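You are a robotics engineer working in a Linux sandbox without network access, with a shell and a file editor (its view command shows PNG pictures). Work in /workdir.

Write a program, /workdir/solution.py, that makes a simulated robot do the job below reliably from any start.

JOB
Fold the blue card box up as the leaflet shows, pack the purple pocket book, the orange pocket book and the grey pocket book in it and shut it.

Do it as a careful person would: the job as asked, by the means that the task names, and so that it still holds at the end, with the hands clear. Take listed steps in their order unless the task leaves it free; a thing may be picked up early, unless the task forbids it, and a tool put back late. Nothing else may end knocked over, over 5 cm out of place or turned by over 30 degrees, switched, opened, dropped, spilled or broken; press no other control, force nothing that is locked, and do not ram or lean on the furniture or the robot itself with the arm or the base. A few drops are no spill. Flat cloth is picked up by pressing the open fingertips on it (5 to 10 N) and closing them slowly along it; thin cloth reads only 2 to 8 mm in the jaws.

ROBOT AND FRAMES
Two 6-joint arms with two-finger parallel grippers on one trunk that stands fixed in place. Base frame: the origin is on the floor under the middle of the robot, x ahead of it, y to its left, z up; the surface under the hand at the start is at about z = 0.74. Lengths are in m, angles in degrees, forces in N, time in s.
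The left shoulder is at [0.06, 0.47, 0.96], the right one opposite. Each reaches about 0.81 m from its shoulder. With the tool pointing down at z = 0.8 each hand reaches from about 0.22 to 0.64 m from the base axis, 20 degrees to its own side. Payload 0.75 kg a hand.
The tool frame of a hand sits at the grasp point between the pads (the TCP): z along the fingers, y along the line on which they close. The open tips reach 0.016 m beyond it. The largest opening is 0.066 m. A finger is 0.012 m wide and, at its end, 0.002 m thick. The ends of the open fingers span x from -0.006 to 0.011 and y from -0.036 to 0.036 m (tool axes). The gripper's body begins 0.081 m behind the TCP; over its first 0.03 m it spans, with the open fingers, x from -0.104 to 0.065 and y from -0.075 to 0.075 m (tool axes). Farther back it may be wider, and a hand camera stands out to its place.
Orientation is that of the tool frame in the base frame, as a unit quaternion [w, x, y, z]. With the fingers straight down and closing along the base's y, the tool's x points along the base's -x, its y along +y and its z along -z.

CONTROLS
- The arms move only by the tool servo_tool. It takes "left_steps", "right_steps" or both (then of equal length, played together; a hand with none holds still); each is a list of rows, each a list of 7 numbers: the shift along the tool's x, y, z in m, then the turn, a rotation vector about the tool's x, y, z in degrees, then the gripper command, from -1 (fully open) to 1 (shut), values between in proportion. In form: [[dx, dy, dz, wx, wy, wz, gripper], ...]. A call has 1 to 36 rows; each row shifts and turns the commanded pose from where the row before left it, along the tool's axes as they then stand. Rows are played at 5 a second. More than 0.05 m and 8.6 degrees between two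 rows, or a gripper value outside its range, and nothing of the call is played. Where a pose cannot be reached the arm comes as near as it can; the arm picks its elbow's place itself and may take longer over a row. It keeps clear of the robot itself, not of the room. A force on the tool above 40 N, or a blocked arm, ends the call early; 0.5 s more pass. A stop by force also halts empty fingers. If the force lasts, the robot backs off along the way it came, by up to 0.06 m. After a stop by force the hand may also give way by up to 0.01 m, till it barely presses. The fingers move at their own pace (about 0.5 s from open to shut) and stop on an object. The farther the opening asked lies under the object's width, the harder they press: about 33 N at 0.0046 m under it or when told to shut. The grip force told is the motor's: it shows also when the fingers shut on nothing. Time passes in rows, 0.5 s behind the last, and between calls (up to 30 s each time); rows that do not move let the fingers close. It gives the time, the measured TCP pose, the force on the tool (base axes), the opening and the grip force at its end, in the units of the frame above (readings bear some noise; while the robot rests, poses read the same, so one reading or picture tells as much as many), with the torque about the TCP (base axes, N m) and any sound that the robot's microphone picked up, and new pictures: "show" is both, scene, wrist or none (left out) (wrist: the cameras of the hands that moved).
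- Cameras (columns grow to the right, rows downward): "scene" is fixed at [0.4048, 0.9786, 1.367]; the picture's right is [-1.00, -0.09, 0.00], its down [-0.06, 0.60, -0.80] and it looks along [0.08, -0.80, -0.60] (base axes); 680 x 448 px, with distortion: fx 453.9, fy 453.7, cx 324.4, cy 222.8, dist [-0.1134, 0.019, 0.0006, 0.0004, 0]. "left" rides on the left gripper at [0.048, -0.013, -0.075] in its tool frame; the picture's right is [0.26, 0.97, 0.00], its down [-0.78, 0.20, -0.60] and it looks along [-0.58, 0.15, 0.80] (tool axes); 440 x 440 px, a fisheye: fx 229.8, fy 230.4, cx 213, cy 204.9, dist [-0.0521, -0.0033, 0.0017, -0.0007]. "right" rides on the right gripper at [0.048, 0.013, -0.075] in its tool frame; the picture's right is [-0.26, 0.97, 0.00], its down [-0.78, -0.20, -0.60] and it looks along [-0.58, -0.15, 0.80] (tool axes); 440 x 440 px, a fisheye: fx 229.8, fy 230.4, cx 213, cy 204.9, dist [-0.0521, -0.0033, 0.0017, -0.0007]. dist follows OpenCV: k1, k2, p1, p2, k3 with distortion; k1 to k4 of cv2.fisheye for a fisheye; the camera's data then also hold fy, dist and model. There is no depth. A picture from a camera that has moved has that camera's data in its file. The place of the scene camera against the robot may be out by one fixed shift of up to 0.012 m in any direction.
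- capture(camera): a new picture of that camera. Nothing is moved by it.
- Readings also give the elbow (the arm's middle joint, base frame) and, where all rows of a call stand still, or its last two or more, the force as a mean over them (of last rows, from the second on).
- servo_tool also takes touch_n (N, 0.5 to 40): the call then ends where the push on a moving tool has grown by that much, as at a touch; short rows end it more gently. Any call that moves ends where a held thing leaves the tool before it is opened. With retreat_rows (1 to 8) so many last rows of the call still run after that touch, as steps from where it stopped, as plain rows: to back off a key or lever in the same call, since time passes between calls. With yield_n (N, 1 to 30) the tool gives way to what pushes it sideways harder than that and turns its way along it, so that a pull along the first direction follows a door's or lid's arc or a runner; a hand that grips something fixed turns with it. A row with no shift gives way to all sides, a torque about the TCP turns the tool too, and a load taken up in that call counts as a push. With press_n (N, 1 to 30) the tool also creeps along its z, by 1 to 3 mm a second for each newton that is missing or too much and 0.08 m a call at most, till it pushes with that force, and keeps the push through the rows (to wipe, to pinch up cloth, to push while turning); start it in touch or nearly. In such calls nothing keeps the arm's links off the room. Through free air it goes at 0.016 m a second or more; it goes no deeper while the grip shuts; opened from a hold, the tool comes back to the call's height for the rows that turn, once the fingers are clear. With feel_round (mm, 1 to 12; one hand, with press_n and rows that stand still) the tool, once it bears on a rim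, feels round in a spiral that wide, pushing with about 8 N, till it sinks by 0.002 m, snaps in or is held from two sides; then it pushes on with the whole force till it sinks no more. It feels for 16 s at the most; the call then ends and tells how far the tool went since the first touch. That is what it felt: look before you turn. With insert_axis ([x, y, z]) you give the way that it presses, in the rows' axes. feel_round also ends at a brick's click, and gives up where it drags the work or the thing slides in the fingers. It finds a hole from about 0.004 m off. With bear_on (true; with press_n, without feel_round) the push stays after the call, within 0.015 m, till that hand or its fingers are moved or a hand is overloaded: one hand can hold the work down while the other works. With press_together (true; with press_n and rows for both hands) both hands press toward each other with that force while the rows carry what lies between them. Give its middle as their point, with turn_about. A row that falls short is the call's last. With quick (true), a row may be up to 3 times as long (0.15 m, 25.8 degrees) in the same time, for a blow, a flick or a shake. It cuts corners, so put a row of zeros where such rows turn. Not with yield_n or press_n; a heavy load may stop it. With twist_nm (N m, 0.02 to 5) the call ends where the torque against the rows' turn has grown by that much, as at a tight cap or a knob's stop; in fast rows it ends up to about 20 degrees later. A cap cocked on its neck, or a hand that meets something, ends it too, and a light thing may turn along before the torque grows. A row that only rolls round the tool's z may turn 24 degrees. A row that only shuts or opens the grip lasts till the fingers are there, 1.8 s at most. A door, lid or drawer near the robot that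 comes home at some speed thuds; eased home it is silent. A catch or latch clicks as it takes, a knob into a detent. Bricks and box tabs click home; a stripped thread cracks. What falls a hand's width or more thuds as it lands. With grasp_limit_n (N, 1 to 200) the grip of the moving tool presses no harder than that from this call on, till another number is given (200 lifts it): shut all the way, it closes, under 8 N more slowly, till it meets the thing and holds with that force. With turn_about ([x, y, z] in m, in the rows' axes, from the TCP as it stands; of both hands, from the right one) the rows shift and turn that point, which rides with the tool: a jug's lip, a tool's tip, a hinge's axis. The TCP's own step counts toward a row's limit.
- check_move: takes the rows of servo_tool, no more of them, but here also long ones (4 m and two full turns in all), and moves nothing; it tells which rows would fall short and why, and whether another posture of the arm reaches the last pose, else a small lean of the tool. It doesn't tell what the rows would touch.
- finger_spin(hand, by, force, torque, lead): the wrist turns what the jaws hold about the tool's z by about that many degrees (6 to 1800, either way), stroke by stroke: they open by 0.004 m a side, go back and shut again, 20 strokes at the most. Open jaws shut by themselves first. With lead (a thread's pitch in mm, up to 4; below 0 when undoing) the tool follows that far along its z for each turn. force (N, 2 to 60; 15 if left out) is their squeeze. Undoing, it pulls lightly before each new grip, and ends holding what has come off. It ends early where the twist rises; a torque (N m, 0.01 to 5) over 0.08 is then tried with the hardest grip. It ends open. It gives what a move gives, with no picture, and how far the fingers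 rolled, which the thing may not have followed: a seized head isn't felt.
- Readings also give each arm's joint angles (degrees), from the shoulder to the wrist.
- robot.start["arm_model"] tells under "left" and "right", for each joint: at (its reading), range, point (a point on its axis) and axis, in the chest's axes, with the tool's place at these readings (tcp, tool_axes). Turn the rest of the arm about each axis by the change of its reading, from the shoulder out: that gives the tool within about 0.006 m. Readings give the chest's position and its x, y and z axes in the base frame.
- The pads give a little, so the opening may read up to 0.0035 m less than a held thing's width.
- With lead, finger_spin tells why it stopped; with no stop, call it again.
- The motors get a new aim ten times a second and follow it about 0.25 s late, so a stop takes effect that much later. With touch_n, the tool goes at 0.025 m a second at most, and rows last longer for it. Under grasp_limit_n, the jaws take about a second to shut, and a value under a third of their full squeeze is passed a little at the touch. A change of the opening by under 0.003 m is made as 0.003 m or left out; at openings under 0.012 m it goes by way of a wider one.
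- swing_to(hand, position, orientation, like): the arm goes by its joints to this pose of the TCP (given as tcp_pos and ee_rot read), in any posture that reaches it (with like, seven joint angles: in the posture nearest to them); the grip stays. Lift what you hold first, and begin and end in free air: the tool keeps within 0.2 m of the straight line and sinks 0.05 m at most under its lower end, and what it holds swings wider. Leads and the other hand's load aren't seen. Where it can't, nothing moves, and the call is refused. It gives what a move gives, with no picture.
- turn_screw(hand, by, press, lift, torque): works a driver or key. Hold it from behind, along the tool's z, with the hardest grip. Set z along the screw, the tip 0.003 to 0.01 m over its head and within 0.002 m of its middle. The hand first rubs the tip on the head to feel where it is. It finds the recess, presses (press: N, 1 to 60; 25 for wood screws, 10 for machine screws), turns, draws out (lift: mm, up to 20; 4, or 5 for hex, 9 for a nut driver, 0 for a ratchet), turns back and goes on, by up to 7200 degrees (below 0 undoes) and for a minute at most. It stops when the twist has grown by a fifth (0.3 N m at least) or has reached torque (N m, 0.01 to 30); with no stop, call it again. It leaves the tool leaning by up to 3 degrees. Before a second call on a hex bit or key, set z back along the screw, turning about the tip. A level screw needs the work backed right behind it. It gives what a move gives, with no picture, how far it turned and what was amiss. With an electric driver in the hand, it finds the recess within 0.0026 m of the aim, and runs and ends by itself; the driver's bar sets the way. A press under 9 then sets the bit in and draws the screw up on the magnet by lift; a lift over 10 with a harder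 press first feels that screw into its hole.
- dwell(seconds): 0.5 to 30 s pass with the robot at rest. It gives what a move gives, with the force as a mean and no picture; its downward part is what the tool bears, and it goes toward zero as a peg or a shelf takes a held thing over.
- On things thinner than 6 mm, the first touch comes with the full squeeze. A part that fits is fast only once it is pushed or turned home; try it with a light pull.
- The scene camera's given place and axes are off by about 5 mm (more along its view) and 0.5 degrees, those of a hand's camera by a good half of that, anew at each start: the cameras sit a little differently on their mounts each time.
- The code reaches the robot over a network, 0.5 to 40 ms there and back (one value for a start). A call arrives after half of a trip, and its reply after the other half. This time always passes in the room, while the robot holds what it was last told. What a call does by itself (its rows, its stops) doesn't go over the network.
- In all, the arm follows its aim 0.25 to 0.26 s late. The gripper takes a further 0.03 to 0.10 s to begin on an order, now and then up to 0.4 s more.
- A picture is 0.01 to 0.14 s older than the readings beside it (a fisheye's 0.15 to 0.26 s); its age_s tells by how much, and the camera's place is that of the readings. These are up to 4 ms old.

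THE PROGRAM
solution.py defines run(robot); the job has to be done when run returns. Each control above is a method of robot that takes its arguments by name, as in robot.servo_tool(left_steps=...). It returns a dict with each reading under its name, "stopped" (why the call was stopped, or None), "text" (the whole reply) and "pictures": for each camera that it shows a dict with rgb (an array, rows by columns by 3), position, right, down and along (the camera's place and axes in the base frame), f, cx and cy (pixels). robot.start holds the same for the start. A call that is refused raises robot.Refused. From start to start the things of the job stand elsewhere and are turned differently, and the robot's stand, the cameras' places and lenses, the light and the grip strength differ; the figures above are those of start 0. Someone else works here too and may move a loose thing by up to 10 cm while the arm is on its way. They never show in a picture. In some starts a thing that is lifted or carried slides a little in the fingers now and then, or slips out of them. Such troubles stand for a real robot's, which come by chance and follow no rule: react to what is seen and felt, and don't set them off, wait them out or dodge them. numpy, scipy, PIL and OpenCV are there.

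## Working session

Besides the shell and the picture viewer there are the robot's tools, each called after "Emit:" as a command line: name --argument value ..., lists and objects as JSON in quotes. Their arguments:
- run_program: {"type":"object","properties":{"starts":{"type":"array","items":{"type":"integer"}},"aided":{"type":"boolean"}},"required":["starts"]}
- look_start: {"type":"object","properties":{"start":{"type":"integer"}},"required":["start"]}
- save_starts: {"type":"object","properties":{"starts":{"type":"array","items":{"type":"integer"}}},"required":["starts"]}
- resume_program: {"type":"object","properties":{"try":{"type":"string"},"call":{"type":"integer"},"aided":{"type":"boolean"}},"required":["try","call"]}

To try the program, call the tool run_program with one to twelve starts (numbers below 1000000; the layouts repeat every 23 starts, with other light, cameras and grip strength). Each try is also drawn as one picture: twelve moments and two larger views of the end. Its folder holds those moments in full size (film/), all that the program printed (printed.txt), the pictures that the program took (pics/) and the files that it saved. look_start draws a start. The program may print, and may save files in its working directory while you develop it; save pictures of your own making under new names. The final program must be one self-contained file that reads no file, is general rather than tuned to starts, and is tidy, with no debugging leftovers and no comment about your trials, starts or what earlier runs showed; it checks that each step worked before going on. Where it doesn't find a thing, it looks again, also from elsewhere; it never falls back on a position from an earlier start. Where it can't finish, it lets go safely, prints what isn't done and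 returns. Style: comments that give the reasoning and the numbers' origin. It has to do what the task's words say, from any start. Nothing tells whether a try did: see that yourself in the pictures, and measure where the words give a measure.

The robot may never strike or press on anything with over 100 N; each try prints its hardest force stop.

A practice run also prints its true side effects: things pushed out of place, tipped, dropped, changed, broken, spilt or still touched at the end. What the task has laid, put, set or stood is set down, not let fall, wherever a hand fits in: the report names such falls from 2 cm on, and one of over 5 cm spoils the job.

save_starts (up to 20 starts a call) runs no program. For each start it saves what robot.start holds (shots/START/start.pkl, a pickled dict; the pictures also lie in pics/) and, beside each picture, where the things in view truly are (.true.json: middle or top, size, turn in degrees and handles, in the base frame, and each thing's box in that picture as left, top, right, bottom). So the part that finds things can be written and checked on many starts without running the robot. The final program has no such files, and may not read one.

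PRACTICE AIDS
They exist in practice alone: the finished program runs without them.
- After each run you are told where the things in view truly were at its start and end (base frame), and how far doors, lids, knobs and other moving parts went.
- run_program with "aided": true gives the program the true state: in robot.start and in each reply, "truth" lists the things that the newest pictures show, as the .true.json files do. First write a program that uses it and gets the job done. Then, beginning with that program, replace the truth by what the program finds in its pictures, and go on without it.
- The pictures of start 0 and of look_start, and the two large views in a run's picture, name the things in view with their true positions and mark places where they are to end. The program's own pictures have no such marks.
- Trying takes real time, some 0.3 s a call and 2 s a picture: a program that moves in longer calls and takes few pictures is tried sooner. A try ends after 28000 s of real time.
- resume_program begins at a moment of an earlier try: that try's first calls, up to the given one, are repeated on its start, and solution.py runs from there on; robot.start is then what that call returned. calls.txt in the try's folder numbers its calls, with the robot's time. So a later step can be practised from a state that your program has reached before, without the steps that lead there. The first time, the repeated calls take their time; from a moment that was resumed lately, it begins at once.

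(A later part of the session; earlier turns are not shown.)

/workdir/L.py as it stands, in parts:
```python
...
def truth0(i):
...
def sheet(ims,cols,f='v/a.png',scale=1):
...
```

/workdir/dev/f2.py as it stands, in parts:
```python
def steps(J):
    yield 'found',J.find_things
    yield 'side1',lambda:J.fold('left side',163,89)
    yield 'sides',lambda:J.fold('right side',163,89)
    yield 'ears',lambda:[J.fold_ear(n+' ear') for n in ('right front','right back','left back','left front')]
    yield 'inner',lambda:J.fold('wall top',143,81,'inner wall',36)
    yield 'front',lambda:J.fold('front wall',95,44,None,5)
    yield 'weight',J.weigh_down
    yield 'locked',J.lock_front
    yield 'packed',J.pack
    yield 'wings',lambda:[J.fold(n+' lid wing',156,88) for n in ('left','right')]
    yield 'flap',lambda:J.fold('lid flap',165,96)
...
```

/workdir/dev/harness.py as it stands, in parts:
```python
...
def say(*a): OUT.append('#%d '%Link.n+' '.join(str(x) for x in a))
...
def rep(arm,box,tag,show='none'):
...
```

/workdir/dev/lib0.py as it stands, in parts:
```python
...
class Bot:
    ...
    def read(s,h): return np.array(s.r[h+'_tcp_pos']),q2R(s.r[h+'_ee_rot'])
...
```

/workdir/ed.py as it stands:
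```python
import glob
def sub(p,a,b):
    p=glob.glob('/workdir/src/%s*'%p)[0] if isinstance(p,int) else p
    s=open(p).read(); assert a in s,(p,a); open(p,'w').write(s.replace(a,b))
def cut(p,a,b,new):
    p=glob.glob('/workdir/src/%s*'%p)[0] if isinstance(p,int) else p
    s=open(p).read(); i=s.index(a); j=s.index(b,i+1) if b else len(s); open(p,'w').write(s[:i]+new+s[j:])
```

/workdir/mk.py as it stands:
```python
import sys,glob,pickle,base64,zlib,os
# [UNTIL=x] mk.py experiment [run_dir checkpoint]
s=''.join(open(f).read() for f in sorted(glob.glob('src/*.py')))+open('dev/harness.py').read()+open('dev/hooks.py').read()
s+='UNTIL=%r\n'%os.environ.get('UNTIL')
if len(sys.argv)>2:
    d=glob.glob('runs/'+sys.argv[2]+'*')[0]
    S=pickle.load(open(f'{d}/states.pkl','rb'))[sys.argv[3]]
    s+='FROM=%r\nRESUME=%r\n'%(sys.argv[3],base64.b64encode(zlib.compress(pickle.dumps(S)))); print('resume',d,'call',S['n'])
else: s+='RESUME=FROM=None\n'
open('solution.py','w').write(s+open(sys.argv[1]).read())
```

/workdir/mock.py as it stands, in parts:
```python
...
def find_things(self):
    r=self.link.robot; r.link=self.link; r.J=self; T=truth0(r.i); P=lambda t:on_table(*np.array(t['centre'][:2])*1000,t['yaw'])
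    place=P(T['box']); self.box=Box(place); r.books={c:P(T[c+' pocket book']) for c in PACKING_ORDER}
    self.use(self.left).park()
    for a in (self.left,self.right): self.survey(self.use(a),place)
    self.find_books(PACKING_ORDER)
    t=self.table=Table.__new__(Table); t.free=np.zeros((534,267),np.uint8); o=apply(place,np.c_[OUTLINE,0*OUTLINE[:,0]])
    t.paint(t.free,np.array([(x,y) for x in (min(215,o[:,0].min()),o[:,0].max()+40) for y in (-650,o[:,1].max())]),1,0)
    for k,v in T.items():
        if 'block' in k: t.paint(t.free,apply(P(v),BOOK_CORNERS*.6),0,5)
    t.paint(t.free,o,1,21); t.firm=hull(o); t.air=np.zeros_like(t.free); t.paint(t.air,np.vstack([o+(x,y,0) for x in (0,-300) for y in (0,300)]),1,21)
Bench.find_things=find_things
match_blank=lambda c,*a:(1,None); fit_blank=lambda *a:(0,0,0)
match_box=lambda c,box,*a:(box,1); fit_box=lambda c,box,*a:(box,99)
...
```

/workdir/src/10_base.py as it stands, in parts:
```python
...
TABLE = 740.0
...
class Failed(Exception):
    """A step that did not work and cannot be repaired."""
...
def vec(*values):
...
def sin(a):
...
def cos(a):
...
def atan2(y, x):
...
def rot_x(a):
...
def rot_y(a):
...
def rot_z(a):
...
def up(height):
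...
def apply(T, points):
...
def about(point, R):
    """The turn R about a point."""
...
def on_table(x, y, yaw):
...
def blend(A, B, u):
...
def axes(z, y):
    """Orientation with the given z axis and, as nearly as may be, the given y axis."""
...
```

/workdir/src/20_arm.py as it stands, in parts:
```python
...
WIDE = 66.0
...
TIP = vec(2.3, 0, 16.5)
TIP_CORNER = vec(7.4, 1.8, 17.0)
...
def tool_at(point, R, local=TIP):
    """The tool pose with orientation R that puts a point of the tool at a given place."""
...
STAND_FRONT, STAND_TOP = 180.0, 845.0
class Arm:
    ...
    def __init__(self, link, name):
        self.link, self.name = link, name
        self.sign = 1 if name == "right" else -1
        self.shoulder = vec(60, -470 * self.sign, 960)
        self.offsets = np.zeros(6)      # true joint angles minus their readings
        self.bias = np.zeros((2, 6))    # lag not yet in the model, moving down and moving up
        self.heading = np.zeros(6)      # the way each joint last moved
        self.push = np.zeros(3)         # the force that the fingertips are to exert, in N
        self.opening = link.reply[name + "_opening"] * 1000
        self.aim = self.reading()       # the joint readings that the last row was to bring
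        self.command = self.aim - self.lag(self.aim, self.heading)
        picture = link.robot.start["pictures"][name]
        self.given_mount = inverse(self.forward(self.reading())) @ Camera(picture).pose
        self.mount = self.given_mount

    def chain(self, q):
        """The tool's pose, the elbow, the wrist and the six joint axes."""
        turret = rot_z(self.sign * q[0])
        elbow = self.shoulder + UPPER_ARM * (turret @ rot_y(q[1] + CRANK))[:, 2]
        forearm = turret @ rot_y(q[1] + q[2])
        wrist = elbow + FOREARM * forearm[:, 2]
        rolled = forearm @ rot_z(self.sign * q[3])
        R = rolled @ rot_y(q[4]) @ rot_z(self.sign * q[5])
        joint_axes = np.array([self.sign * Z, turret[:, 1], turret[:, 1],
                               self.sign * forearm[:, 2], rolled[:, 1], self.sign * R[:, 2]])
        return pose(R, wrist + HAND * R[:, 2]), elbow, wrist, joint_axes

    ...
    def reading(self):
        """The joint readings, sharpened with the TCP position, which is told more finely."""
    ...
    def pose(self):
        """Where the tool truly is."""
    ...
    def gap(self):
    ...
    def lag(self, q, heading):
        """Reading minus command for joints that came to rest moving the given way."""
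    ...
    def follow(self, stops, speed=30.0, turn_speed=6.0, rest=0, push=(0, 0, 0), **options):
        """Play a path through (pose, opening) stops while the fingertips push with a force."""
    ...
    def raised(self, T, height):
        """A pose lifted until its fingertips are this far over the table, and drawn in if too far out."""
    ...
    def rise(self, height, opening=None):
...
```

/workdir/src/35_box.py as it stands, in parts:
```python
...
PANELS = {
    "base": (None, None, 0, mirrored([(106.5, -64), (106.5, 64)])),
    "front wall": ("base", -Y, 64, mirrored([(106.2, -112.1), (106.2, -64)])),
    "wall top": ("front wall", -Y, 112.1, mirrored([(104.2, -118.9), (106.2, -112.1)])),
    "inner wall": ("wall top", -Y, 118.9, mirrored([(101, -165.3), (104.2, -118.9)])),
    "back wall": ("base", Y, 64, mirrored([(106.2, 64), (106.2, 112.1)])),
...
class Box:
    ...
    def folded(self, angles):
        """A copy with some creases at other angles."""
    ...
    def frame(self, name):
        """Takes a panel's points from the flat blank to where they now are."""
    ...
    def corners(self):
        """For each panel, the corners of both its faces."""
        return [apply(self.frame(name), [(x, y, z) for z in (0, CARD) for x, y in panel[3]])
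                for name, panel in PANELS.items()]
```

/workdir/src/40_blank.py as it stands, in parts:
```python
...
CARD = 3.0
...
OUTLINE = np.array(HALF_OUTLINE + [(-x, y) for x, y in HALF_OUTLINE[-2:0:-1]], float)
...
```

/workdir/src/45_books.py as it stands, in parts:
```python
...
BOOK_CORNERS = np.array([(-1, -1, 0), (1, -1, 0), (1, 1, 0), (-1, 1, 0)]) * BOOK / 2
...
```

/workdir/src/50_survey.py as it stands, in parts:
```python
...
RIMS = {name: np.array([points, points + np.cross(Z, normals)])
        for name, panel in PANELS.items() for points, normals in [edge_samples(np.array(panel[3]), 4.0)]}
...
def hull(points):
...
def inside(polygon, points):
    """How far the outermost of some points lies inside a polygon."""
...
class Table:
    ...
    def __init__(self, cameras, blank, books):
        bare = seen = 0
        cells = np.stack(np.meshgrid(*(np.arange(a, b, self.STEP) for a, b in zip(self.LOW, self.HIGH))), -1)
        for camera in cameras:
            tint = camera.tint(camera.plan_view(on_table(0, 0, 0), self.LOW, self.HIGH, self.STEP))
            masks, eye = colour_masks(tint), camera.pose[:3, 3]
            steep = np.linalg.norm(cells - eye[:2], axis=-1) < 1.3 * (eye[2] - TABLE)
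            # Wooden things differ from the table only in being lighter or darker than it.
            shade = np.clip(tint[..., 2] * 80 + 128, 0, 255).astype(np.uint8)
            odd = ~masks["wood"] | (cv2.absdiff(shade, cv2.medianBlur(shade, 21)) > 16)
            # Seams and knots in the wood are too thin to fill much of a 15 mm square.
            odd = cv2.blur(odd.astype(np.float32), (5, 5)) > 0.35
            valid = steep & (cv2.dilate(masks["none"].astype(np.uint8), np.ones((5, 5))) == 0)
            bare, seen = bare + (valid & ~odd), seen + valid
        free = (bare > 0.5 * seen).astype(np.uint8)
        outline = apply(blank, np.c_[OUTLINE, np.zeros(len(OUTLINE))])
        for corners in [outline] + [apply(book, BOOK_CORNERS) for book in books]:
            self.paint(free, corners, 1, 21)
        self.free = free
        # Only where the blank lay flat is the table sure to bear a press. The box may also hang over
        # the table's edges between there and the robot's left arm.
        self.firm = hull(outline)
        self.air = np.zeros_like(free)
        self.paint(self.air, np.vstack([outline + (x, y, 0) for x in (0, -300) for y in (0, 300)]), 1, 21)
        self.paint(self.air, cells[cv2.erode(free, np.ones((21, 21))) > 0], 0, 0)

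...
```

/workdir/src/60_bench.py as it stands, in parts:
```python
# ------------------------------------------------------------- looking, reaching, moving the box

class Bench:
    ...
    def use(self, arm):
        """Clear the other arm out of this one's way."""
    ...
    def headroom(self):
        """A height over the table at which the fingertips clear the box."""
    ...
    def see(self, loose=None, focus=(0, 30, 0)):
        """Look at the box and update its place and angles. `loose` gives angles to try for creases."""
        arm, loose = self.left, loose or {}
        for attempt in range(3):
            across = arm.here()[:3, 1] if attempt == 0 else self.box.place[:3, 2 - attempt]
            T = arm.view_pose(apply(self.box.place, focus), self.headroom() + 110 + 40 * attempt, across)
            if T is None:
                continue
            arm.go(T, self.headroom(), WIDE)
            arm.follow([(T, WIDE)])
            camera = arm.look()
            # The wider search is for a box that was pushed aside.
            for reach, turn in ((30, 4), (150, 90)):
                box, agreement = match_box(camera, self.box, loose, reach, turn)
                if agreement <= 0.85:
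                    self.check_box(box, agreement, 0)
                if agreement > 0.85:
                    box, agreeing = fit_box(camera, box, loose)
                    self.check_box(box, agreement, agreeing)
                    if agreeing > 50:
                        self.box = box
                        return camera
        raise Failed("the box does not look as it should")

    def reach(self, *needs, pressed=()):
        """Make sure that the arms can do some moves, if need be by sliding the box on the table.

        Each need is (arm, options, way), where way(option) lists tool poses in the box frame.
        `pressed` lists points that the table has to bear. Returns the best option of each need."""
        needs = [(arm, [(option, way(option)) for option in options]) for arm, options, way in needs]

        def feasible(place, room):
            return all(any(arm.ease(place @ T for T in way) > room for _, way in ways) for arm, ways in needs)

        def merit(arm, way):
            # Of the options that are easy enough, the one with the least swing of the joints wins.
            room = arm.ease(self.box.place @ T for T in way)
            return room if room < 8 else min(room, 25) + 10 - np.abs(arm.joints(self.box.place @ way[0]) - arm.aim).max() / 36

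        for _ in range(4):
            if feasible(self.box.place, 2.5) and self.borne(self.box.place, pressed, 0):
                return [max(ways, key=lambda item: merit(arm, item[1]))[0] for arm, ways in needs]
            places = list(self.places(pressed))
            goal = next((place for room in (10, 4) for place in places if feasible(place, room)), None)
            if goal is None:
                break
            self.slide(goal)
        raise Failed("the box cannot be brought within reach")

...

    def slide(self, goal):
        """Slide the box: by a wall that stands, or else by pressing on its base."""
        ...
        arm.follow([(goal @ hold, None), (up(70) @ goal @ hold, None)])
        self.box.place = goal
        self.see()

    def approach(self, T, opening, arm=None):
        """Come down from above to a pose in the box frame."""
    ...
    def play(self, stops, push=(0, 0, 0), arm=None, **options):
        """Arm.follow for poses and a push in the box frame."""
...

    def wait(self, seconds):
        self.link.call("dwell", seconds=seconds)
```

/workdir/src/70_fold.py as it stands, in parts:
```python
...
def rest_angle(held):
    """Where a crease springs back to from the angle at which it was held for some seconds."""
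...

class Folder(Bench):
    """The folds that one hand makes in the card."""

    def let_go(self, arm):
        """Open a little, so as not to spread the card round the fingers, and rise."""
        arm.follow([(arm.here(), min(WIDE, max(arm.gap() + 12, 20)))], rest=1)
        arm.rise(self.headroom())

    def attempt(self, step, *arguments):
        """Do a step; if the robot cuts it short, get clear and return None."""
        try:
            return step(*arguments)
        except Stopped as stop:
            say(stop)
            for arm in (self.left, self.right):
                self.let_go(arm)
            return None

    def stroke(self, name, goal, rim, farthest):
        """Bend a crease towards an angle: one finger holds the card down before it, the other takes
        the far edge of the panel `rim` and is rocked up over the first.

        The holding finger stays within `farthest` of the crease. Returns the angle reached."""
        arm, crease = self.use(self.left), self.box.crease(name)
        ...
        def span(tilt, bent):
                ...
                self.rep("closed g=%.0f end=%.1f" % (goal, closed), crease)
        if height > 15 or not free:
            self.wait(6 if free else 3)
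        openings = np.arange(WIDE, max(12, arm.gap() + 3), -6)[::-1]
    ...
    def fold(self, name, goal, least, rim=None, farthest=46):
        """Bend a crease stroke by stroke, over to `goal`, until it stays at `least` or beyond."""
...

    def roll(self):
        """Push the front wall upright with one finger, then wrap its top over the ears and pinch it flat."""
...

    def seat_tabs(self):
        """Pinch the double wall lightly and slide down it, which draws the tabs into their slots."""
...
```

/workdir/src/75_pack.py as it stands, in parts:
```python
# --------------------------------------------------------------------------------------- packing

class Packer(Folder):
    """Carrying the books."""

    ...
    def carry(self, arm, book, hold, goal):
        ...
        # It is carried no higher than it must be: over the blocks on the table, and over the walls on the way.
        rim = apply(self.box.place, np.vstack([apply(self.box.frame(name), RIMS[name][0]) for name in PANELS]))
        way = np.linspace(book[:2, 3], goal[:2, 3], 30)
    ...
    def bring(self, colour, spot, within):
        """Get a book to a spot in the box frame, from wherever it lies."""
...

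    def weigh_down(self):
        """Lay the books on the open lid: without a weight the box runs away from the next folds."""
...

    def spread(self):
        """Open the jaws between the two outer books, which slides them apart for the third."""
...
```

```bash
cd /workdir && python3 o.py - 0 'turned|#\d+ in |ear \d|wall|touch|push|shut|pinch|down|ridge|SOUND|stop|Fail|WT='
```

```text
#203 turned [88.1 -20.1 34.8] [89.8 -19.2 34.6] o2.0 30.2 F [-5 -6 4] LS=92 RS=86 LFE=-34 RFE=148 RBE=-35 BW=2 |[.437 .282 .743] -90 tilt 2
#206 in [61.1 -60.9 29.4] [61.1 -59.1 29.4] o1.8 29.7 F [5 4 -1] RS=92 RFE=88 LBE=-34 |[.436 .283] -90 
#210 right front ear 87
#231 turned [92.4 26.1 33.4] [90.5 27.2 33.7] o2.2 29.8 F [-6 -3 5] RS=87 RFE=86 RBE=151 FW=2 BW=-0 |[.41 .268 .744] -70 tilt 2
#234 in [66.8 60.3 31.1] [66.7 62.1 31.1] o1.8 29.9 F [7 5 -1] RS=92 RBE=91 FW=0 |[.41 .27 .744] -70 tilt 1
#239 right back ear 89
#260 turned [-88.9 26.6 34.9] [-86.1 28.2 35.4] o3.2 29.8 F [3 4 1] LS=93 LBE=140 RBE=88 FW=2 |[.387 .275 .743] -81 tilt 2
#263 in [-66.8 61.9 31.9] [-66.7 63.7 31.9] o1.8 30.2 F [-7 -6 13] LS=92 LBE=79 BW=1 |[.388 .273 .743] -82 tilt 1
#268 left back ear 79
#277 turned [-91.8 26.4 34.6] [-89.9 27.4 34.9] o2.2 30.0 F [2 6 2] LS=84 LBE=151 |[.387 .273] -82 
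#280 in [-66.1 61.7 31.5] [-66.1 63.5 31.5] o1.8 30.2 F [-5 -7 10] LS=92 LBE=90 |[.389 .272] -83 
#285 left back ear 91
#306 turned [-89.4 -20.5 32.7] [-87.3 -21.6 33] o2.4 30.0 F [-1 -5 6] LS=88 LFE=151 FW=1 |[.389 .299] -92 
#309 in [-62.2 -59.8 29.6] [-62.2 -61.6 29.6] o1.8 30.0 F [-5 -9 19] LS=92 LFE=91 |[.389 .298] -91 
#313 left front ear 87
#335 wall top top 45 d=9 o=60.4/62.5 O=57.6 [31.9 -0.1 40.8] [-7.5 -0.3 1.7] o55.4 5.0 F [14 -4 25] LFE=88 WT=39 IW=16 |[.403 .299] -91 
#341 see 0.99 220 err [-0.7 0.9] 0.4 iw-3 WT=18 IW=3 |[.406 .3] -91 
#347 wall top top 45 d=12 o=56.0/62.0 O=53.2 [26.2 -0.4 37] [-8.5 -0.4 2.2] o49.2 4.3 F [14 -4 26] WT=58 IW=18 |[.405 .3] -91 
#353 see 0.99 218 err [-0.6 1.7] 0.3 lbe+2 wt+3 iw-6 WT=30 IW=6 |[.409 .301] -90 
#359 wall top top 45 d=17 o=55.6/61.7 O=44.3 [7.9 -1.3 23.3] [-13.9 -1.4 1.9] o30.6 0.1 F [9 -4 18] WT=94 IW=16 |[.408 .301] -90 
#360 closed g=143 end=12.5 [-6.6 -1.3 9.5] [-14 -1.3 1.9] o10.6 0.1 F [14 -5 28] WT=129 IW=10 
#368 see 0.99 211 err [-0.3 1.3] 0.4 lbe+2 wt+5 iw-7 WT=75 IW=7 |[.412 .3] -90 
#375 wall top top 35 d=36 o=41.2/45.1 O=28.1 [-3.9 -0.4 23.9] [-35.4 -0.4 2] o38.4 0.0 F [11 -3 25] WT=104 IW=9 |[.411 .3] -90 
#376 closed g=143 end=22.4 [-18 -0.3 13.7] [-34.7 -0.4 1.9] o20.4 0.0 F [12 -4 26] RFE=88 WT=136 IW=12 
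#384 see 0.99 221 err [-0.7 1.3] 0.4 lbe+2 wt+5 iw-7 RFE=86 WT=81 IW=7 |[.414 .3] -90 
#391 front wall top 45 d=5 o=52.0/53.1 O=49.7 [30.5 -0.9 37.2] [-3.6 -1.1 2.4] o48.8 7.6 F [16 -6 29] RS=90 RFE=87 FW=51 WT=92 |[.413 .3] -90 
#397 see 0.99 224 err [-1.1 1.5] 0.4 lbe+2 wt+5 iw-7 RFE=86 FW=24 WT=81 |[.421 .299] -90 
#403 front wall top 45 d=5 o=47.2/48.7 O=43.7 [25.4 -0.6 32.6] [-4.3 -0.5 2.6] o42.2 4.1 F [15 -6 29] LFE=89 RFE=89 FW=74 |[.419 .299] -90 
#409 see 0.99 223 err [-1.2 0.8] 0.4 rs+2 lbe+2 wt+5 iw-6 LFE=88 RFE=86 FW=40 |[.422 .299] -90 
#416 front wall top 45 d=5 o=37.2/41.8 O=35.3 [20.2 -0.1 24.7] [-2.4 -0.1 2] o32.0 0.1 F [15 -5 28] RS=89 LFE=91 RFE=90 FW=91 |[.42 .299] -90 
#424 see 0.99 207 err [-0.6 1.8] 0.4 rs+3 lbe+2 wt+9 iw-6 LS=91 LFE=88 RFE=86 FW=49 WT=77 IW=6 |[.422 .299] -89 
#527 see 0.99 185 err [-0.2 2] 0.2 rs+3 lbe+2 wt+9 iw-6 
#532 touch [-0.7 -111.3 55.4] [-0.7 -69.8 66.6] o43.0 0.1 F [-0 1 4] WT=82 
#533 push [1.9 -102.3 51.7] [1.7 -60.9 62.8] o42.8 0.0 F [-3 -4 2] FW=54 WT=87 
#534 push [2.8 -84.8 48.6] [2.9 -43.4 59.6] o42.8 0.1 F [-3 -4 3] RFE=88 FW=65 WT=91 
#535 push [3.4 -77.4 47.3] [3.5 -35.7 58.4] o43.2 0.8 F [-3 -6 8] FW=66 WT=93 IW=7 |[.426 .298] -89 
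#536 push [4.8 -70.6 44.2] [4.9 -28.9 55.5] o43.2 0.4 F [-3 -7 11] FW=58 WT=101 |[.438 .297] -89 
#537 push [4.1 -67.6 45.6] [4.6 -25.8 53.2] o42.4 0.1 F [-2 -9 12] RS=90 LFE=90 RFE=90 IW=11 |[.441 .297] -89 
#538 push [4.4 -67.1 49.3] [4.8 -25.2 52.9] o42.0 0.1 F [-5 -11 18] LFE=95 RFE=95 FW=60 WT=97 IW=14 
#539 push [4.5 -61.1 51.2] [4.9 -23.9 52] o37.2 0.0 F [-8 -15 30] LFE=104 RFE=104 FW=61 WT=93 IW=19 
#540 the left arm was stopped in row 3 (left hand): the force on the tool passed its limit at 46 N (the readings are from after the stop); the commanded pose is now the measured one
#546 see 0.99 214 err [-1.1 1.2] 0.4 lbe+2 wt+4 iw-13 LFE=88 RFE=88 FW=52 WT=82 IW=13 |[.448 .296] -89 
#550 touch [1.3 -106.6 55.9] [1.4 -65.3 67.1] o42.8 0.1 F [1 0 3] 
#551 push [3.2 -95.2 52.7] [3.3 -54 64.1] o42.8 0.1 F [-2 -4 2] FW=55 WT=84 
#552 push [3.6 -82.7 49.1] [3.9 -41.5 60.7] o42.8 0.1 F [-2 -4 2] FW=61 WT=89 
#553 push [4.6 -74.8 47.6] [4.9 -33.4 59.3] o43.0 0.1 F [-4 -7 8] WT=95 |[.452 .295] -89 
#554 push [5.2 -69 44] [5.6 -27.4 55.7] o43.2 0.4 F [-3 -7 8] FW=52 WT=101 |[.464 .295] -89 
#555 push [5.2 -65.4 43.8] [5.3 -23.1 51.8] o43.0 0.4 F [-2 -7 4] FW=50 WT=98 IW=14 |[.467 .295] -89 
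#556 push [4.9 -66.2 44] [5.2 -23.5 47.6] o42.8 0.3 F [-1 -5 3] WT=96 
#557 push [4.8 -66.2 41.7] [5 -26.6 42] o39.6 2.3 F [-4 -8 10] FW=45 WT=104 IW=12 |[.468 .295] -89 
#558 push [4 -66.7 29.2] [4.2 -34.7 29.2] o32.0 0.9 F [2 -1 6] RFE=86 FW=20 WT=113 IW=14 |[.477 .295] -89 
#559 push [3.6 -64.9 23.3] [3.7 -41.7 23.4] o23.2 1.3 F [2 -0 6] FW=7 BW=-1 |[.482 .296] -89 
#560 push [3.2 -62.3 20.3] [3.3 -45.1 20.5] o17.2 3.5 F [2 4 10] WT=110 |[.487 .296] -90 
#561 shut [1.7 -59.4 21.3] [1.7 -57.6 21.4] o1.8 29.9 F [3 5 -0] WT=75 IW=8 |[.501 .296] -90 
#567 see 0.95 219 err [-1.6 1.4] 0.3 lbe+2 fw+7 wt+13 iw-8 FW=17 WT=73 
#572 touch [-0.1 -138.6 46.4] [.2 -97.1 57.5] o43.0 0.1 F [1 1 3] 
#573 push [1.4 -126.6 48.5] [1.5 -85.1 59.9] o43.0 0.1 F [-2 -4 0] 
#574 push [1.4 -85.2 48.1] [1.6 -43.5 59.4] o43.2 0.5 F [-2 -5 2] FW=27 WT=96 IW=13 
#575 push [1.4 -77.5 45.2] [1.5 -35.8 56.5] o43.2 0.4 F [-3 -6 3] FW=32 WT=105 IW=14 
#576 push [2.6 -70.5 44.1] [2.9 -28.8 55.3] o43.2 1.1 F [-3 -8 9] RFE=88 FW=33 WT=108 |[.505 .295] -89 
#577 push [3.1 -68.2 44.4] [3.3 -25.5 52.1] o43.4 1.7 F [-2 -9 12] |[.507 .295] -89 
#578 push [3.1 -68.5 44.4] [3.2 -25.4 47.7] o43.2 0.6 F [-3 -7 6] 
#579 push [3.2 -66.7 44.4] [3.2 -26.5 44.8] o40.2 2.6 F [-4 -9 14] |[.508 .295] -89 
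#580 push [3.2 -66.7 38.4] [3.3 -32.9 38.6] o33.8 4.7 F [-3 -7 29] RS=92 FW=21 WT=116 IW=11 |[.515 .295] -90 
#581 push [4.1 -62.7 37.9] [4.2 -36.1 38.4] o26.6 4.8 F [-2 -6 33] WT=118 IW=9 BW=-2 |[.519 .294 .743] -90 tilt 1
#582 push [2.8 -62.6 21.4] [2.8 -44.6 21.6] o18.0 1.4 F [3 7 7] LBE=89 WT=128 IW=19 BW=-1 |[.525 .294] -90 
#583 shut [3.1 -62.7 29] [3.1 -50.7 29.2] o12.0 30.7 F [2 3 7] RFE=86 WT=122 IW=14 
#589 see 0.92 152 err [-1.5 2] 0.2 ls-2 lfe+2 rfe+4 lbe+2 fw+73 wt-9 iw+93 FW=17 WT=81 IW=13 
#595 pinch [-0.6 -62.4 22.9] [-0.6 -62.4 22.9] o0.0 0.1 F [1 2 2] FW=16 WT=78 
#596 down [-1 -63.7 11.7] [-1 -63.7 11.7] o0.0 0.1 F [-1 -1 3] 
#605 ridge [26.7 -71.2 31.3] [-39.1 -71.2 32.6] o65.8 0.2 F [0 1 2] WT=76 IW=11 
...
```

```bash
cd /workdir && cat > t8.py <<'E'
exec(open('L.py').read())
ims=[]
for i in range(23):
    T=truth0(i); P=lambda t:on_table(*np.array(t['centre'][:2])*1000,t['yaw'])
    im=np.full((240,330,3),255,np.uint8); px=lambda p:np.c_[(620-p[:,1])/3,(830-p[:,0])/3].astype(np.int32)
    cv2.fillPoly(im,[px(apply(P(T['box']),np.c_[OUTLINE,0*OUTLINE[:,0]]))],(120,160,230))
    cv2.polylines(im,[px(apply(P(T['box']),[(x,y,0) for x,y in PANELS['base'][3]]))],True,(0,0,0))
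    for k,v in T.items():
        if 'book' in k: cv2.fillPoly(im,[px(apply(P(v),BOOK_CORNERS))],(200,80,160))
        elif k not in PANELS and k not in('box','inside') and 'centre' in v:
            s=np.array(v.get('size',[.02,.02,0]))*500; cv2.fillPoly(im,[px(apply(P(v),[(-s[0],-s[1],0),(s[0],-s[1],0),(s[0],s[1],0),(-s[0],s[1],0)]))],(0,0,0))
    for c,r in (((60,-470),740),((60,470),595)): cv2.circle(im,tuple(px(np.array([c]))[0].tolist()),r//3,(0,150,0))
    cv2.line(im,(0,216),(330,216),(150,150,150)); cv2.rectangle(im,(0,0),(329,239),(0,0,0)); cv2.putText(im,str(i),(4,18),0,.6,(0,0,0),2); ims.append(im)
sheet(ims,5,scale=.85)
E
python3 t8.py
```

```text
(no output)
```

View /workdir/v/a.png

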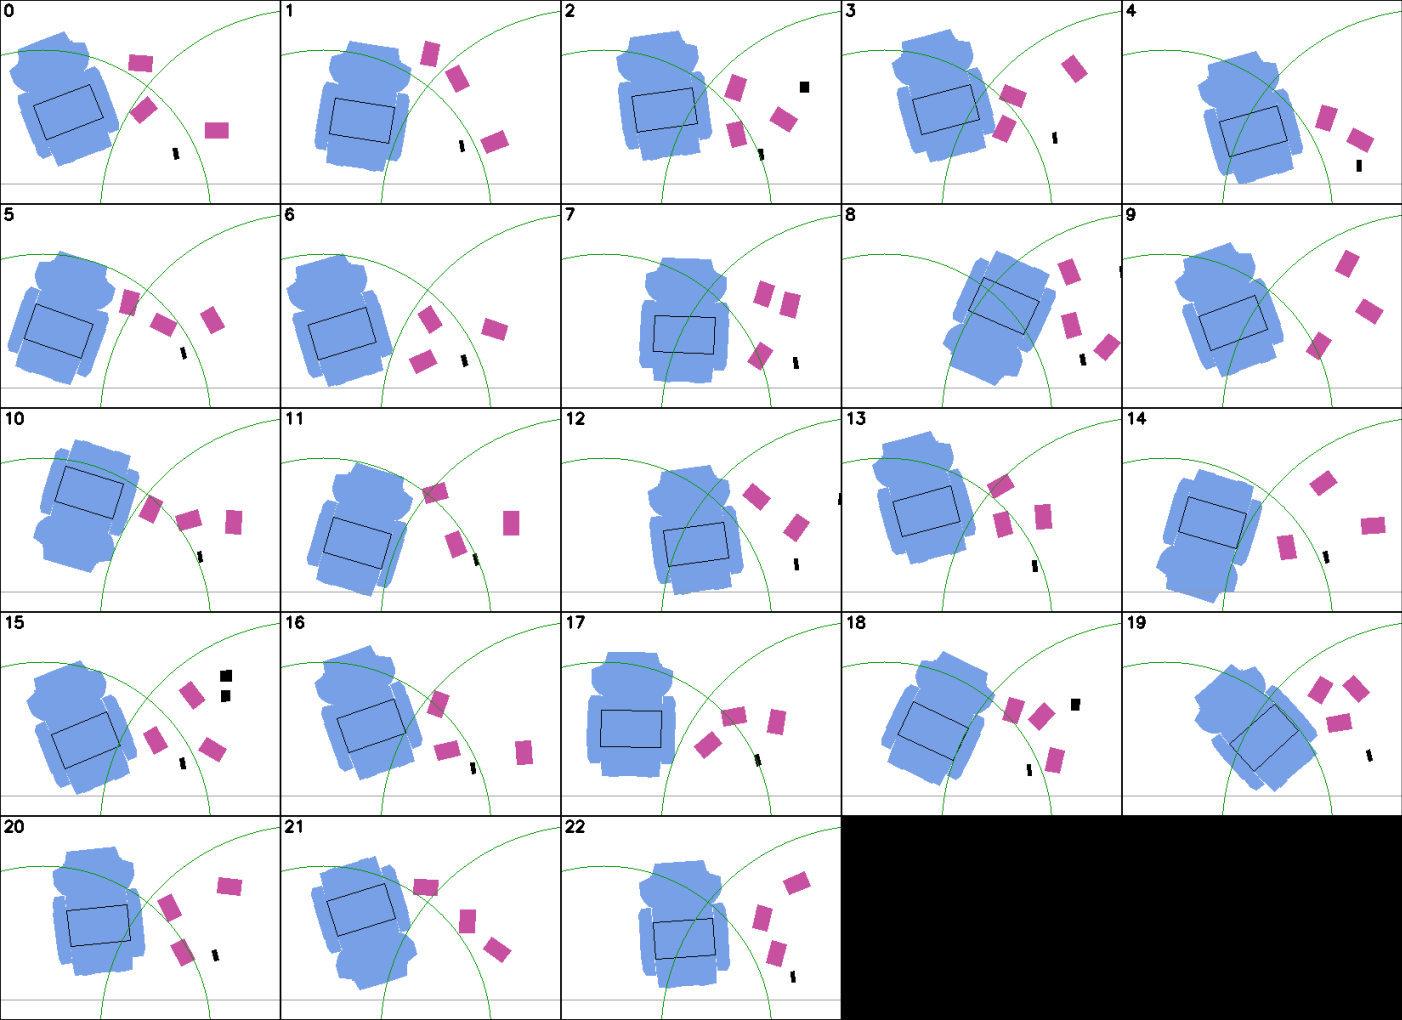

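```bash
cd /workdir && python3 - <<'E'
from ed import *
import re,os
b=open('src/60_bench.py').read(); p=open('src/75_pack.py').read()
i=b.index("    def reach("); j=b.index("    def approach(")
moving=b[i:j]; b=b[:i]+b[j:]
b=b.replace("# ------------------------------------------------------------- looking, reaching, moving the box","# --------------------------------------------------------------------------------------- looking")
open('src/60_bench.py','w').write(b)
k=p.index("    def weigh_down"); l=p.index("    def spread")
packing=p[l:]
p=p[:k].replace("# --------------------------------------------------------------------------------------- packing","# ------------------------------------------------------------------ moving the books and the box").replace('class Packer(Folder):\n    """Carrying the books."""','class Mover(Bench):\n    """Carrying the books, and sliding the box to where the arms can work on it."""')
open('src/65_move.py','w').write(p+moving+"\n")
open('src/75_pack.py','w').write('''# -------------------------------------------------------------------------- packing and shutting

class Packer(Folder):
    """Putting the books in and shutting the lid."""

'''+packing)
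sub(70,"class Folder(Bench):\n    \"\"\"The folds that one hand makes in the card.","class Folder(Mover):\n    \"\"\"The folds, all made with the left hand.")
cut(65,"        for _ in range(4):\n            if feasible","    def slide",'''        def nearest(books):
            places = self.places(pressed, books)
            return next((place for room in (8, 4) for place in places if feasible(place, room)), None)

        for _ in range(7):
            if feasible(self.box.place, 2.5) and self.borne(self.box.place, pressed, 0):
                return [max(ways, key=lambda item: merit(arm, item[1]))[0] for arm, ways in needs]
            goal = nearest(self.books.values())
            if goal is not None:
                self.attempt(self.slide, goal)
                self.see()
                continue
            goal = nearest([])
            if goal is None:
                break
            self.make_way(goal)
        raise Failed("the box cannot be brought within reach")

    def make_way(self, goal):
        """Lay the book that is most in the way of the box on the open lid, where it rides along."""
        rim = np.vstack([apply(blend(self.box.place, goal, u), self.box.rim()) for u in (0.5, 1)])
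        colour = max(self.books, key=lambda colour: max(inside(hull(rim), [p]) for p in apply(self.books[colour], BOOK_CORNERS)))
        spots = [pose(p=(x, 178, CARD)) for x in (-72, 0, 72) if all(abs(book[0, 3] - x) > 40 for book in self.aboard.values())]
        self.bring(colour, max(spots, key=lambda spot: (self.box.place @ spot)[1, 3]), 8)
        self.see()

    def borne(self, place, pressed, margin):
        """Whether the table bears the box, its books and the points that are pressed."""
        middle = np.mean([(0, 30, 0)] + [book[:3, 3] for book in self.aboard.values()], 0)
        return (inside(self.table.firm, [apply(place, middle)]) > 45 + margin
                and all(inside(self.table.firm, [apply(place, p)]) > margin for p in pressed))

    def places(self, pressed, books):
        """The places to which the box can be slid without meeting anything, the nearest first."""
        start, corners, rim = self.box.place, np.vstack(self.box.corners()), self.box.rim()
        room = self.table.room([apply(book, BOOK_CORNERS) for book in books], overhang=True)
        least_room = np.clip(room(apply(start, rim)), 3, 12)
        least_x = min(STAND_FRONT + 20, apply(start, corners)[:, 0].min())
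        turned = [start @ about(50 * Y, rot_z(turn)) for turn in range(-50, 51, 10)]
        places = [pose(p=(x, y, 0)) @ T for x in range(-195, 196, 15) for y in range(-240, 241, 15) for T in turned]
        places = [place for place in places if apply(place, corners)[:, 0].min() >= least_x and self.borne(place, pressed, 12)
                  and room(apply(place, rim)) >= least_room and room(apply(blend(start, place, 0.5), rim)) >= least_room]
        return sorted(places, key=lambda place: (apply(place - start, corners[::4]) ** 2).sum())

''')
sub(65,'''        self.box.place = goal
        self.see()
''','''        self.box.place = goal
''')
sub(65,"rim = apply(self.box.place, np.vstack([apply(self.box.frame(name), RIMS[name][0]) for name in PANELS]))","rim = apply(self.box.place, self.box.rim())")
sub(35,'''                for name, panel in PANELS.items()]
''','''                for name, panel in PANELS.items()]

    def rim(self):
        """Points along all the panels' edges."""
        return np.vstack([apply(self.frame(name), RIMS[name][0, ::4]) for name in PANELS] + self.corners())
''')
sub(50,'''        # Only where the blank lay flat is the table sure to bear a press. The box may also hang over
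        # the table's edges between there and the robot's left arm.
        self.firm = hull(outline)''','''        # Only where the blank and the books lay, and between them, is the table sure to bear a press.
        # The box may also hang over the table's edges between there and the robot's left arm.
        self.firm = hull(np.vstack([outline] + [apply(book, BOOK_CORNERS) for book in books]))''')
# let_go / attempt move to the bench
cut(70,"    def let_go","    def stroke","")
sub(60,"    def wait(self, seconds):",'''    def let_go(self, arm):
        """Open a little, so as not to spread the card round the fingers, draw them out and rise."""
        here = arm.here()
        if apply(here, TIP)[2] < TABLE + self.headroom() - 5:
            arm.follow([(here, min(WIDE, max(arm.gap() + 12, 20)))], rest=1)
            arm.follow([(arm.raised(here @ up(-40), 0), None)], speed=20)
            arm.rise(self.headroom())

    def attempt(self, step, *arguments):
        """Do a step; if the robot cuts it short, get clear and return None."""
        try:
            return step(*arguments)
        except Stopped as stop:
            say(stop)
            for arm in (self.left, self.right):
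                self.let_go(arm)
                arm.take_stock()
            return None

    def wait(self, seconds):''')
sub(20,'''        self.aim = self.reading()       # the joint readings that the last row was to bring
        self.command = self.aim - self.lag(self.aim, self.heading)
''','''        self.take_stock()
''')
sub(20,'''                self.aim = self.reading()
                self.command = self.aim - self.lag(self.aim, self.heading)
''','''                self.take_stock()
''')
sub(20,'''    def chain(self, q):''','''    def take_stock(self):
        """In free air the readings tell what the robot's command is, on which all rows build."""
        self.aim = self.reading()       # the joint readings that the last row was to bring
        self.command = self.aim - self.lag(self.aim, self.heading)

    def chain(self, q):''')
sub(60,"        arm, loose = self.left, loose or {}","        arm, loose = self.use(self.left), loose or {}")
cut(70,"    def roll(","    def seat_tabs",'''    def hold(self, need, point, tilt, headings):
        """Hold the box still for a move of the left hand, and return that move's best option.

        The right hand leans in over one side and presses its shut fingertips on a point."""
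        holds = [tool_at(point * (side, 1, 1), rot_z(90 + side * (heading - 90)) @ rot_y(tilt) @ axes(-Z, -Y), TIP_CORNER * (1, 0, 1))
                 for side in (np.sign(-self.box.place[1, 0]),) for heading in headings]
        hold, option = self.reach((self.right, holds, lambda T: [up(-15) @ T, up(60) @ T]), (self.left, *need),
                                  pressed=[apply(holds[0], TIP)])
        arm = self.use(self.right)
        self.approach(up(7) @ hold, 0, arm)
        self.play([(hold, 0)], arm=arm, speed=3)
        for force in (5, 10, 15):
            self.play([(hold, 0)], -force * Z, arm=arm)
        self.rep("hold", arm=arm)
        return option

    def roll(self):
        """Push the front wall upright with one finger, wrap its top over the ears with the other, and pinch it flat."""
        arm, angles = self.left, self.box.angles
        start = angles["front wall"]

        def tool(way, outer, lean, opening):
            return tool_at((0, *outer), rot_x(lean) @ axes(-Z, way * Y), TIP - Y * way * opening / 2), opening

        def pushing(way, wall, off=0):
            # The lean keeps the inner finger from pressing the wall's top on the ears, which would bend them in.
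            return tool(way, (-65.5 - 48 * cos(wall) + 4 * (90 - wall) / 40 - off, 48 * sin(wall) - 7), 33, 44)

        def wrapping(way, bend):
            inner = vec(-57.2 + 32 * sin(bend) - 1.5 * cos(bend), 49.6 + 32 * cos(bend) + 1.5 * sin(bend))
            outer = vec(-64.2, min(41, inner[1]))
            return tool(way, outer, atan2(*(inner - outer)[::-1]), np.linalg.norm(inner - outer))

        way = self.hold(((1, -1), lambda w: [up(50) @ pushing(w, start, 8)[0], pushing(w, start, 8)[0], wrapping(w, 170)[0]]),
                        vec(62, 105, CARD), 42, (-15, 0, 20))
        self.approach(up(35) @ pushing(way, start, 8)[0], 44)
        self.play([pushing(way, start, 8)], speed=6)
        self.rep("touch")
        for walls in np.linspace(start, 92, 9).reshape(3, 3):
            self.play([pushing(way, wall) for wall in walls], speed=4, grasp_limit_n=200)
            self.rep("push")
        for bends in np.arange(70, 171, 5).reshape(7, 3):
            self.play([wrapping(way, bend) for bend in bends], speed=4)
            self.rep("wrap")
        self.play([(tool(way, (-65.2, 18), 0, 9)[0], 0)], rest=3)
        self.rep("shut")
        self.wait(3)
        rolled = 6 < arm.gap() < 11.5
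        if rolled:
            angles.update({name: 90 for name in PANELS if name.endswith(("side", "front ear", "front wall"))})
            angles.update({"wall top": 72, "inner wall": 106})
        self.let_go(arm)
        self.let_go(self.right)
        return rolled

''')
sub('dev/f2.py',"    yield 'weight',J.weigh_down\n","")
sub('mock.py',"t.firm=hull(o)","t.firm=hull(np.vstack([o]+[apply(B,BOOK_CORNERS) for B in r.books.values()]))")
sub('mock.py',"match_blank=lambda","find_cut_edge=lambda *a:88\nmatch_blank=lambda")
E
time python3 mock.py dev/f2.py > v/mock.txt; cat v/mock.txt
```

```text
0 1042s c6 rig rig lef >433,387,-79 lef ear cal cal cal >389,188,-109 cal pac >327,216,-89 win fla 
1 995s c3 rig >406,340,-109 rig lef lef ear >368,277,-149 loc cal cal car cal cal cal pac win fla l:limit@fold_ear/turn_ear/play 
2 974s c4 rig rig lef >444,246,-72 lef ear cal >383,181,-102 loc cal car cal cal pac >322,218,-92 win fla 
3 1022s c5 rig rig lef lef ear cal cal >398,142,-105 loc cal cal car cal pac >323,232,-105 win fla 
4 1022s c4 rig rig lef lef ear >400,149,-64 >395,114,-94 loc cal cal car car cal pac >310,119,-64 >310,164,-64 win fla 
5 1038s c5 rig rig >379,406,-99 lef lef ear >411,399,-109 cal cal >395,249,-159 loc cal cal car cal pac >358,276,-149 win fla l:limit@fold_ear/turn_ear/play 
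6 607s c4 rig >391,379,-63 rig lef >396,372,-53 lef ear cal cal FAILED the box cannot be brought within reach lock_front/attempt/roll/hold/reach
7 1006s c4 rig rig lef >384,176,-82 lef ear >395,152,-52 >384,86,-82 loc car cal car cal pac >335,107,-52 >335,152,-52 win fla 
8 619s c3 >445,78,46 >474,124,86 rig >488,145,76 rig lef >431,142,26 lef ear >385,153,6 fro FAILED the box cannot be brought within reach lock_front/attempt/roll/hold/reach
9 1014s c4 rig rig lef lef ear >395,157,-110 loc cal car cal car cal pac >317,200,-90 win fla 
10 550s c3 >501,305,73 rig rig lef lef ear >457,313,43 fro FAILED the box cannot be brought within reach lock_front/attempt/roll/hold/reach
11 1000s c5 >366,340,-97 rig >386,357,-117 rig lef lef ear cal cal >366,260,-157 loc cal cal car cal pac win fla l:limit@fold_ear/turn_ear/play 
12 557s c2 rig rig lef >364,143,-82 lef ear >389,119,-52 fro FAILED the box cannot be brought within reach lock_front/attempt/roll/hold/reach
13 1071s c7 rig rig lef >463,329,-85 lef ear cal cal >388,127,-95 >405,151,-105 loc cal cal car cal pac >363,279,-115 win >358,254,-85 fla 
14 1029s c5 rig rig lef lef ear >442,303,93 cal >449,193,123 loc cal car cal car cal pac >472,138,93 win >516,147,103 fla l:limit@fold_ear/turn_ear/play 
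15 1060s c6 rig rig lef lef ear >407,317,-68 cal car cal >391,156,-108 cal pac >314,208,-98 win fla 
16 1007s c5 rig rig lef >432,290,-61 lef ear cal cal >396,144,-101 loc cal cal car cal pac >306,171,-81 win fla 
17 1026s c6 rig >418,381,-101 rig lef lef ear cal cal >398,250,-151 loc cal car cal cal pac >361,275,-141 win >383,310,-151 fla l:limit@fold_ear/turn_ear/play 
18 670s c4 rig rig lef lef ear cal >388,245,-155 loc cal l:limit@fold_ear/turn_ear/play FAILED a book lies out of reach pack/bring/plan_route
19 1074s c4 >390,141,-78 rig >374,180,-88 rig lef lef ear >397,155,-58 >390,158,-98 loc car cal car cal car cal pac >314,195,-88 win fla 
20 1029s c5 rig >430,262,-74 rig lef lef ear cal cal >384,183,-104 loc cal cal car cal pac >323,220,-94 win fla 
21 1100s c7 rig >501,326,97 rig lef >485,324,77 lef ear >486,311,97 cal cal car cal >470,117,137 cal pac >531,116,97 win fla 
22 1022s c4 rig rig lef >398,176,-76 lef ear >397,119,-96 loc car cal car car cal pac >308,161,-76 win fla l:limit@fold/stroke/play 
real	1m55.254s
user	1m55.129s
sys	0m0.256s
```

```bash
cd /workdir && cp src/70_fold.py v/70_holder.py && python3 - <<'E'
from ed import *
sub(70,"def stroke(self, name, goal, rim, farthest):","def stroke(self, name, goal, rim, farthest, straighten=False):")
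sub(70,'''        if height > 15 or not free:
''','''        if straighten:
            tilts, top = np.linspace(top, 5, 14), 5
            self.play([(tool(way, t, span(t, goal)), span(t, goal)) for t in tilts], press, rest=1, grasp_limit_n=15)
            self.rep("straight", crease)
        if height > 15 or not free:
''')
s=open('src/70_fold.py').read(); i=s.index("    def hold("); j=s.index("    def roll(")
open('src/75_pack.py','a').write(s[i:j]); sub(75,"        self.see()\n\n\n    def hold","        self.see()\n\n    def hold")
cut(70,"    def hold(","    def seat_tabs",'''    def raise_front(self):
        """Get the front wall to stay half up, with its top bent in by no more than 55 degrees."""
        for _ in range(6):
            wall, top = self.box.angles["front wall"], self.box.angles["wall top"]
            if wall > 44 and top < 55:
                return
            if wall < 20:
                # Only with its top out of the way do the jaws span the wall.
                self.fold("wall top", 143, 81, "inner wall", 36)
            last = wall > 33
            reached = self.attempt(self.stroke, "front wall", 92, "front wall", 14 if last else 5, last)
            if reached:
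                self.box.angles.update({"front wall": rest_angle(reached), **({"wall top": 48} if last else {})})
            self.see({"front wall": np.arange(0, 70, 3), "wall top": np.arange(0, 121, 3)}, (0, -20, 0))
        raise Failed("the front wall does not stay up")

    def roll(self):
        """Press the front wall's top in with one finger, which stands the wall up, wrap it over the ears and pinch it flat."""
        arm, angles = self.use(self.left), self.box.angles
        start, slope = angles["front wall"], angles["front wall"] + angles["wall top"]

        def tool(way, inner, lean, opening):
            return tool_at((0, *inner), rot_x(lean) @ axes(-Z, way * Y), TIP + Y * way * opening / 2), opening

        def pressing(way, total):
            # The two creases share the bend like this under a push so steep that the box does not slide.
            wall = np.clip(start + 0.56 * (total - slope - 15), start, 91)
            box = self.box.folded({"front wall": wall, "wall top": total - wall, "inner wall": 0})
            return tool(way, apply(box.frame("inner wall"), (0, -155, 0))[1:], np.interp(total, (125, 175), (-20, 13)), 50)

        def wrapping(way, bend):
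            inner = vec(-57.2 + 36 * sin(bend) - 1.5 * cos(bend), 49.6 + 36 * cos(bend) + 1.5 * sin(bend))
            outer = vec(-65.5, min(41, inner[1]))
            return tool(way, inner, atan2(*(inner - outer)[::-1]), np.linalg.norm(inner - outer))

        def ready(way, height):
            return pose(p=(0, -8, height)) @ pressing(way, slope)[0]

        way, = self.reach((arm, (1, -1), lambda w: [ready(w, 40), pressing(w, 125)[0], pressing(w, 175)[0], wrapping(w, 170)[0]]),
                          pressed=[(0, -64, 0)])
        self.approach(ready(way, 18), 50)
        self.play([(ready(way, 0), None)], speed=4)
        self.rep("touch")
        for totals in np.linspace(slope + 5, 177, 18).reshape(6, 3):
            self.play([pressing(way, total) for total in totals], speed=4, grasp_limit_n=200)
            self.rep("push")
        for bends in np.arange(95, 166, 5).reshape(5, 3):
            self.play([wrapping(way, bend) for bend in bends], speed=4)
            self.rep("wrap")
        self.play([(tool(way, (-56, 16), 0, 9)[0], 0)], rest=3)
        self.rep("shut")
        self.wait(3)
        rolled = 6 < arm.gap() < 11.5
        if rolled:
            angles.update({name: 90 for name in PANELS if name.endswith(("side", "front ear", "front wall"))})
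            angles.update({"wall top": 72, "inner wall": 106})
        self.let_go(arm)
        return rolled

''')
sub(70,"for _ in range(4):\n            if self.attempt(self.roll)","for _ in range(1):\n            if self.attempt(self.roll)")
sub('dev/f2.py',"lambda:J.fold('front wall',95,44,None,5)","J.raise_front")
E
UNTIL=locked python3 mk.py dev/f2.py 065 inner
```

```text
resume runs/065_start2 call 384
```

Emit:
resume_program --try "065_start2" --call 384 --aided true

```text
start 2: the program ran to its end; ended at 883 s after 101 calls; force stops 1, the hardest at 56 N; side effects: none; picture: runs/066_start2/film.png
truly, at the start (base frame, m): blue card box middle [0.442, 0.254, 0.741], turned -82.0 degrees; purple pocket book middle [0.52, 0.003, 0.748], turned 72.0 degrees; blue card box inside top [0.443, 0.254, 0.743], turned -82.0 degrees; orange pocket book middle [0.408, -0.166, 0.748], turned 148.0 degrees; grey pocket book middle [0.356, 0.0, 0.748], turned -76.0 degrees; letter i block middle [0.285, -0.087, 0.752], turned -82.0 degrees; blue card box right front ear middle [0.371, 0.112, 0.741], turned to -0.0 degrees (shut 90.0, open 0.0); blue card box right side middle [0.46, 0.125, 0.741], turned to 0.0 degrees (shut 90.0, open 0.0); blue card box wall top middle [0.327, 0.238, 0.741], turned to -0.0 degrees (shut 90.0, open 0.0); blue card box front wall middle [0.354, 0.242, 0.741], turned to -0.0 degrees (shut 90.0, open 0.0); blue card box inner wall middle [0.301, 0.234, 0.741], turned to -0.0 degrees (shut 90.0, open 0.0); blue card box left front ear middle [0.335, 0.371, 0.741], turned to -0.0 degrees (shut 90.0, open 0.0); letter r block middle [0.523, -0.24, 0.752], turned -90.0 degrees; blue card box right back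 ear middle [0.547, 0.137, 0.741], turned to 0.0 degrees (shut 90.0, open 0.0); blue card box left side middle [0.424, 0.384, 0.741], turned to 0.0 degrees (shut 90.0, open 0.0); blue card box back wall middle [0.529, 0.266, 0.741], turned to -0.0 degrees (shut 90.0, open 0.0)
truly, at the end (base frame, m): blue card box middle [0.46, 0.298, 0.742], turned -90.0 degrees; purple pocket book middle [0.52, 0.003, 0.748], turned 72.0 degrees; blue card box inside top [0.462, 0.298, 0.743], turned -90.0 degrees; orange pocket book middle [0.408, -0.166, 0.748], turned 148.0 degrees; grey pocket book middle [0.356, 0.0, 0.748], turned -76.0 degrees; blue card box inner wall middle [0.386, 0.297, 0.8], turned to 11.3 degrees (shut 90.0, open 0.0); blue card box wall top middle [0.367, 0.297, 0.781], turned to 75.8 degrees (shut 90.0, open 0.0); blue card box front wall middle [0.38, 0.297, 0.76], turned to 49.5 degrees (shut 90.0, open 0.0); blue card box right side middle [0.461, 0.191, 0.766], turned to 90.3 degrees (shut 90.0, open 0.0); blue card box left side middle [0.459, 0.404, 0.766], turned to 90.7 degrees (shut 90.0, open 0.0); blue card box right back ear middle [0.523, 0.219, 0.765], turned to 87.6 degrees (shut 90.0, open 0.0); blue card box left back ear middle [0.521, 0.378, 0.765], turned to 89.0 degrees (shut 90.0, open 0.0); blue card box back wall middle [0.548, 0.299, 0.742], turned to -0.0 degrees (shut 90.0, open 0.0); blue card box lid middle [0.631, 0.299, 0.742], turned to -0.0 degrees (shut 90.0, open 0.0); blue card box right lid wing middle [0.635, 0.179, 0.742], turned to 0.1 degrees (shut 90.0, open 0.0); blue card box left lid wing middle [0.633, 0.419, 0.742], turned to 0.4 degrees (shut 90.0, open 0.0)
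truly, parts that move: blue card box right front ear turns from 90 (shut) to 0 (open) degrees: -0 at the start, -35.3 to 147.7 on the way, 87.5 at the end; blue card box right side turns from 90 (shut) to 0 (open) degrees: 0 at the start, 0 to 93 on the way, 90.3 at the end; blue card box wall top turns from 90 (shut) to 0 (open) degrees: -0 at the start, -0 to 136.1 on the way, 75.8 at the end; blue card box front wall turns from 90 (shut) to 0 (open) degrees: -0 at the start, -0.1 to 90.6 on the way, 49.5 at the end; blue card box inner wall turns from 90 (shut) to 0 (open) degrees: -0 at the start, -0 to 28.8 on the way, 11.3 at the end; blue card box left front ear turns from 90 (shut) to 0 (open) degrees: -0 at the start, -37.4 to 151 on the way, 88.1 at the end; blue card box right back ear turns from 90 (shut) to 0 (open) degrees: 0 at the start, -35.6 to 151.4 on the way, 87.6 at the end; blue card box left side turns from 90 (shut) to 0 (open) degrees: 0 at the start, 0 to 93.2 on the way, 90.7 at the end
EXC
```

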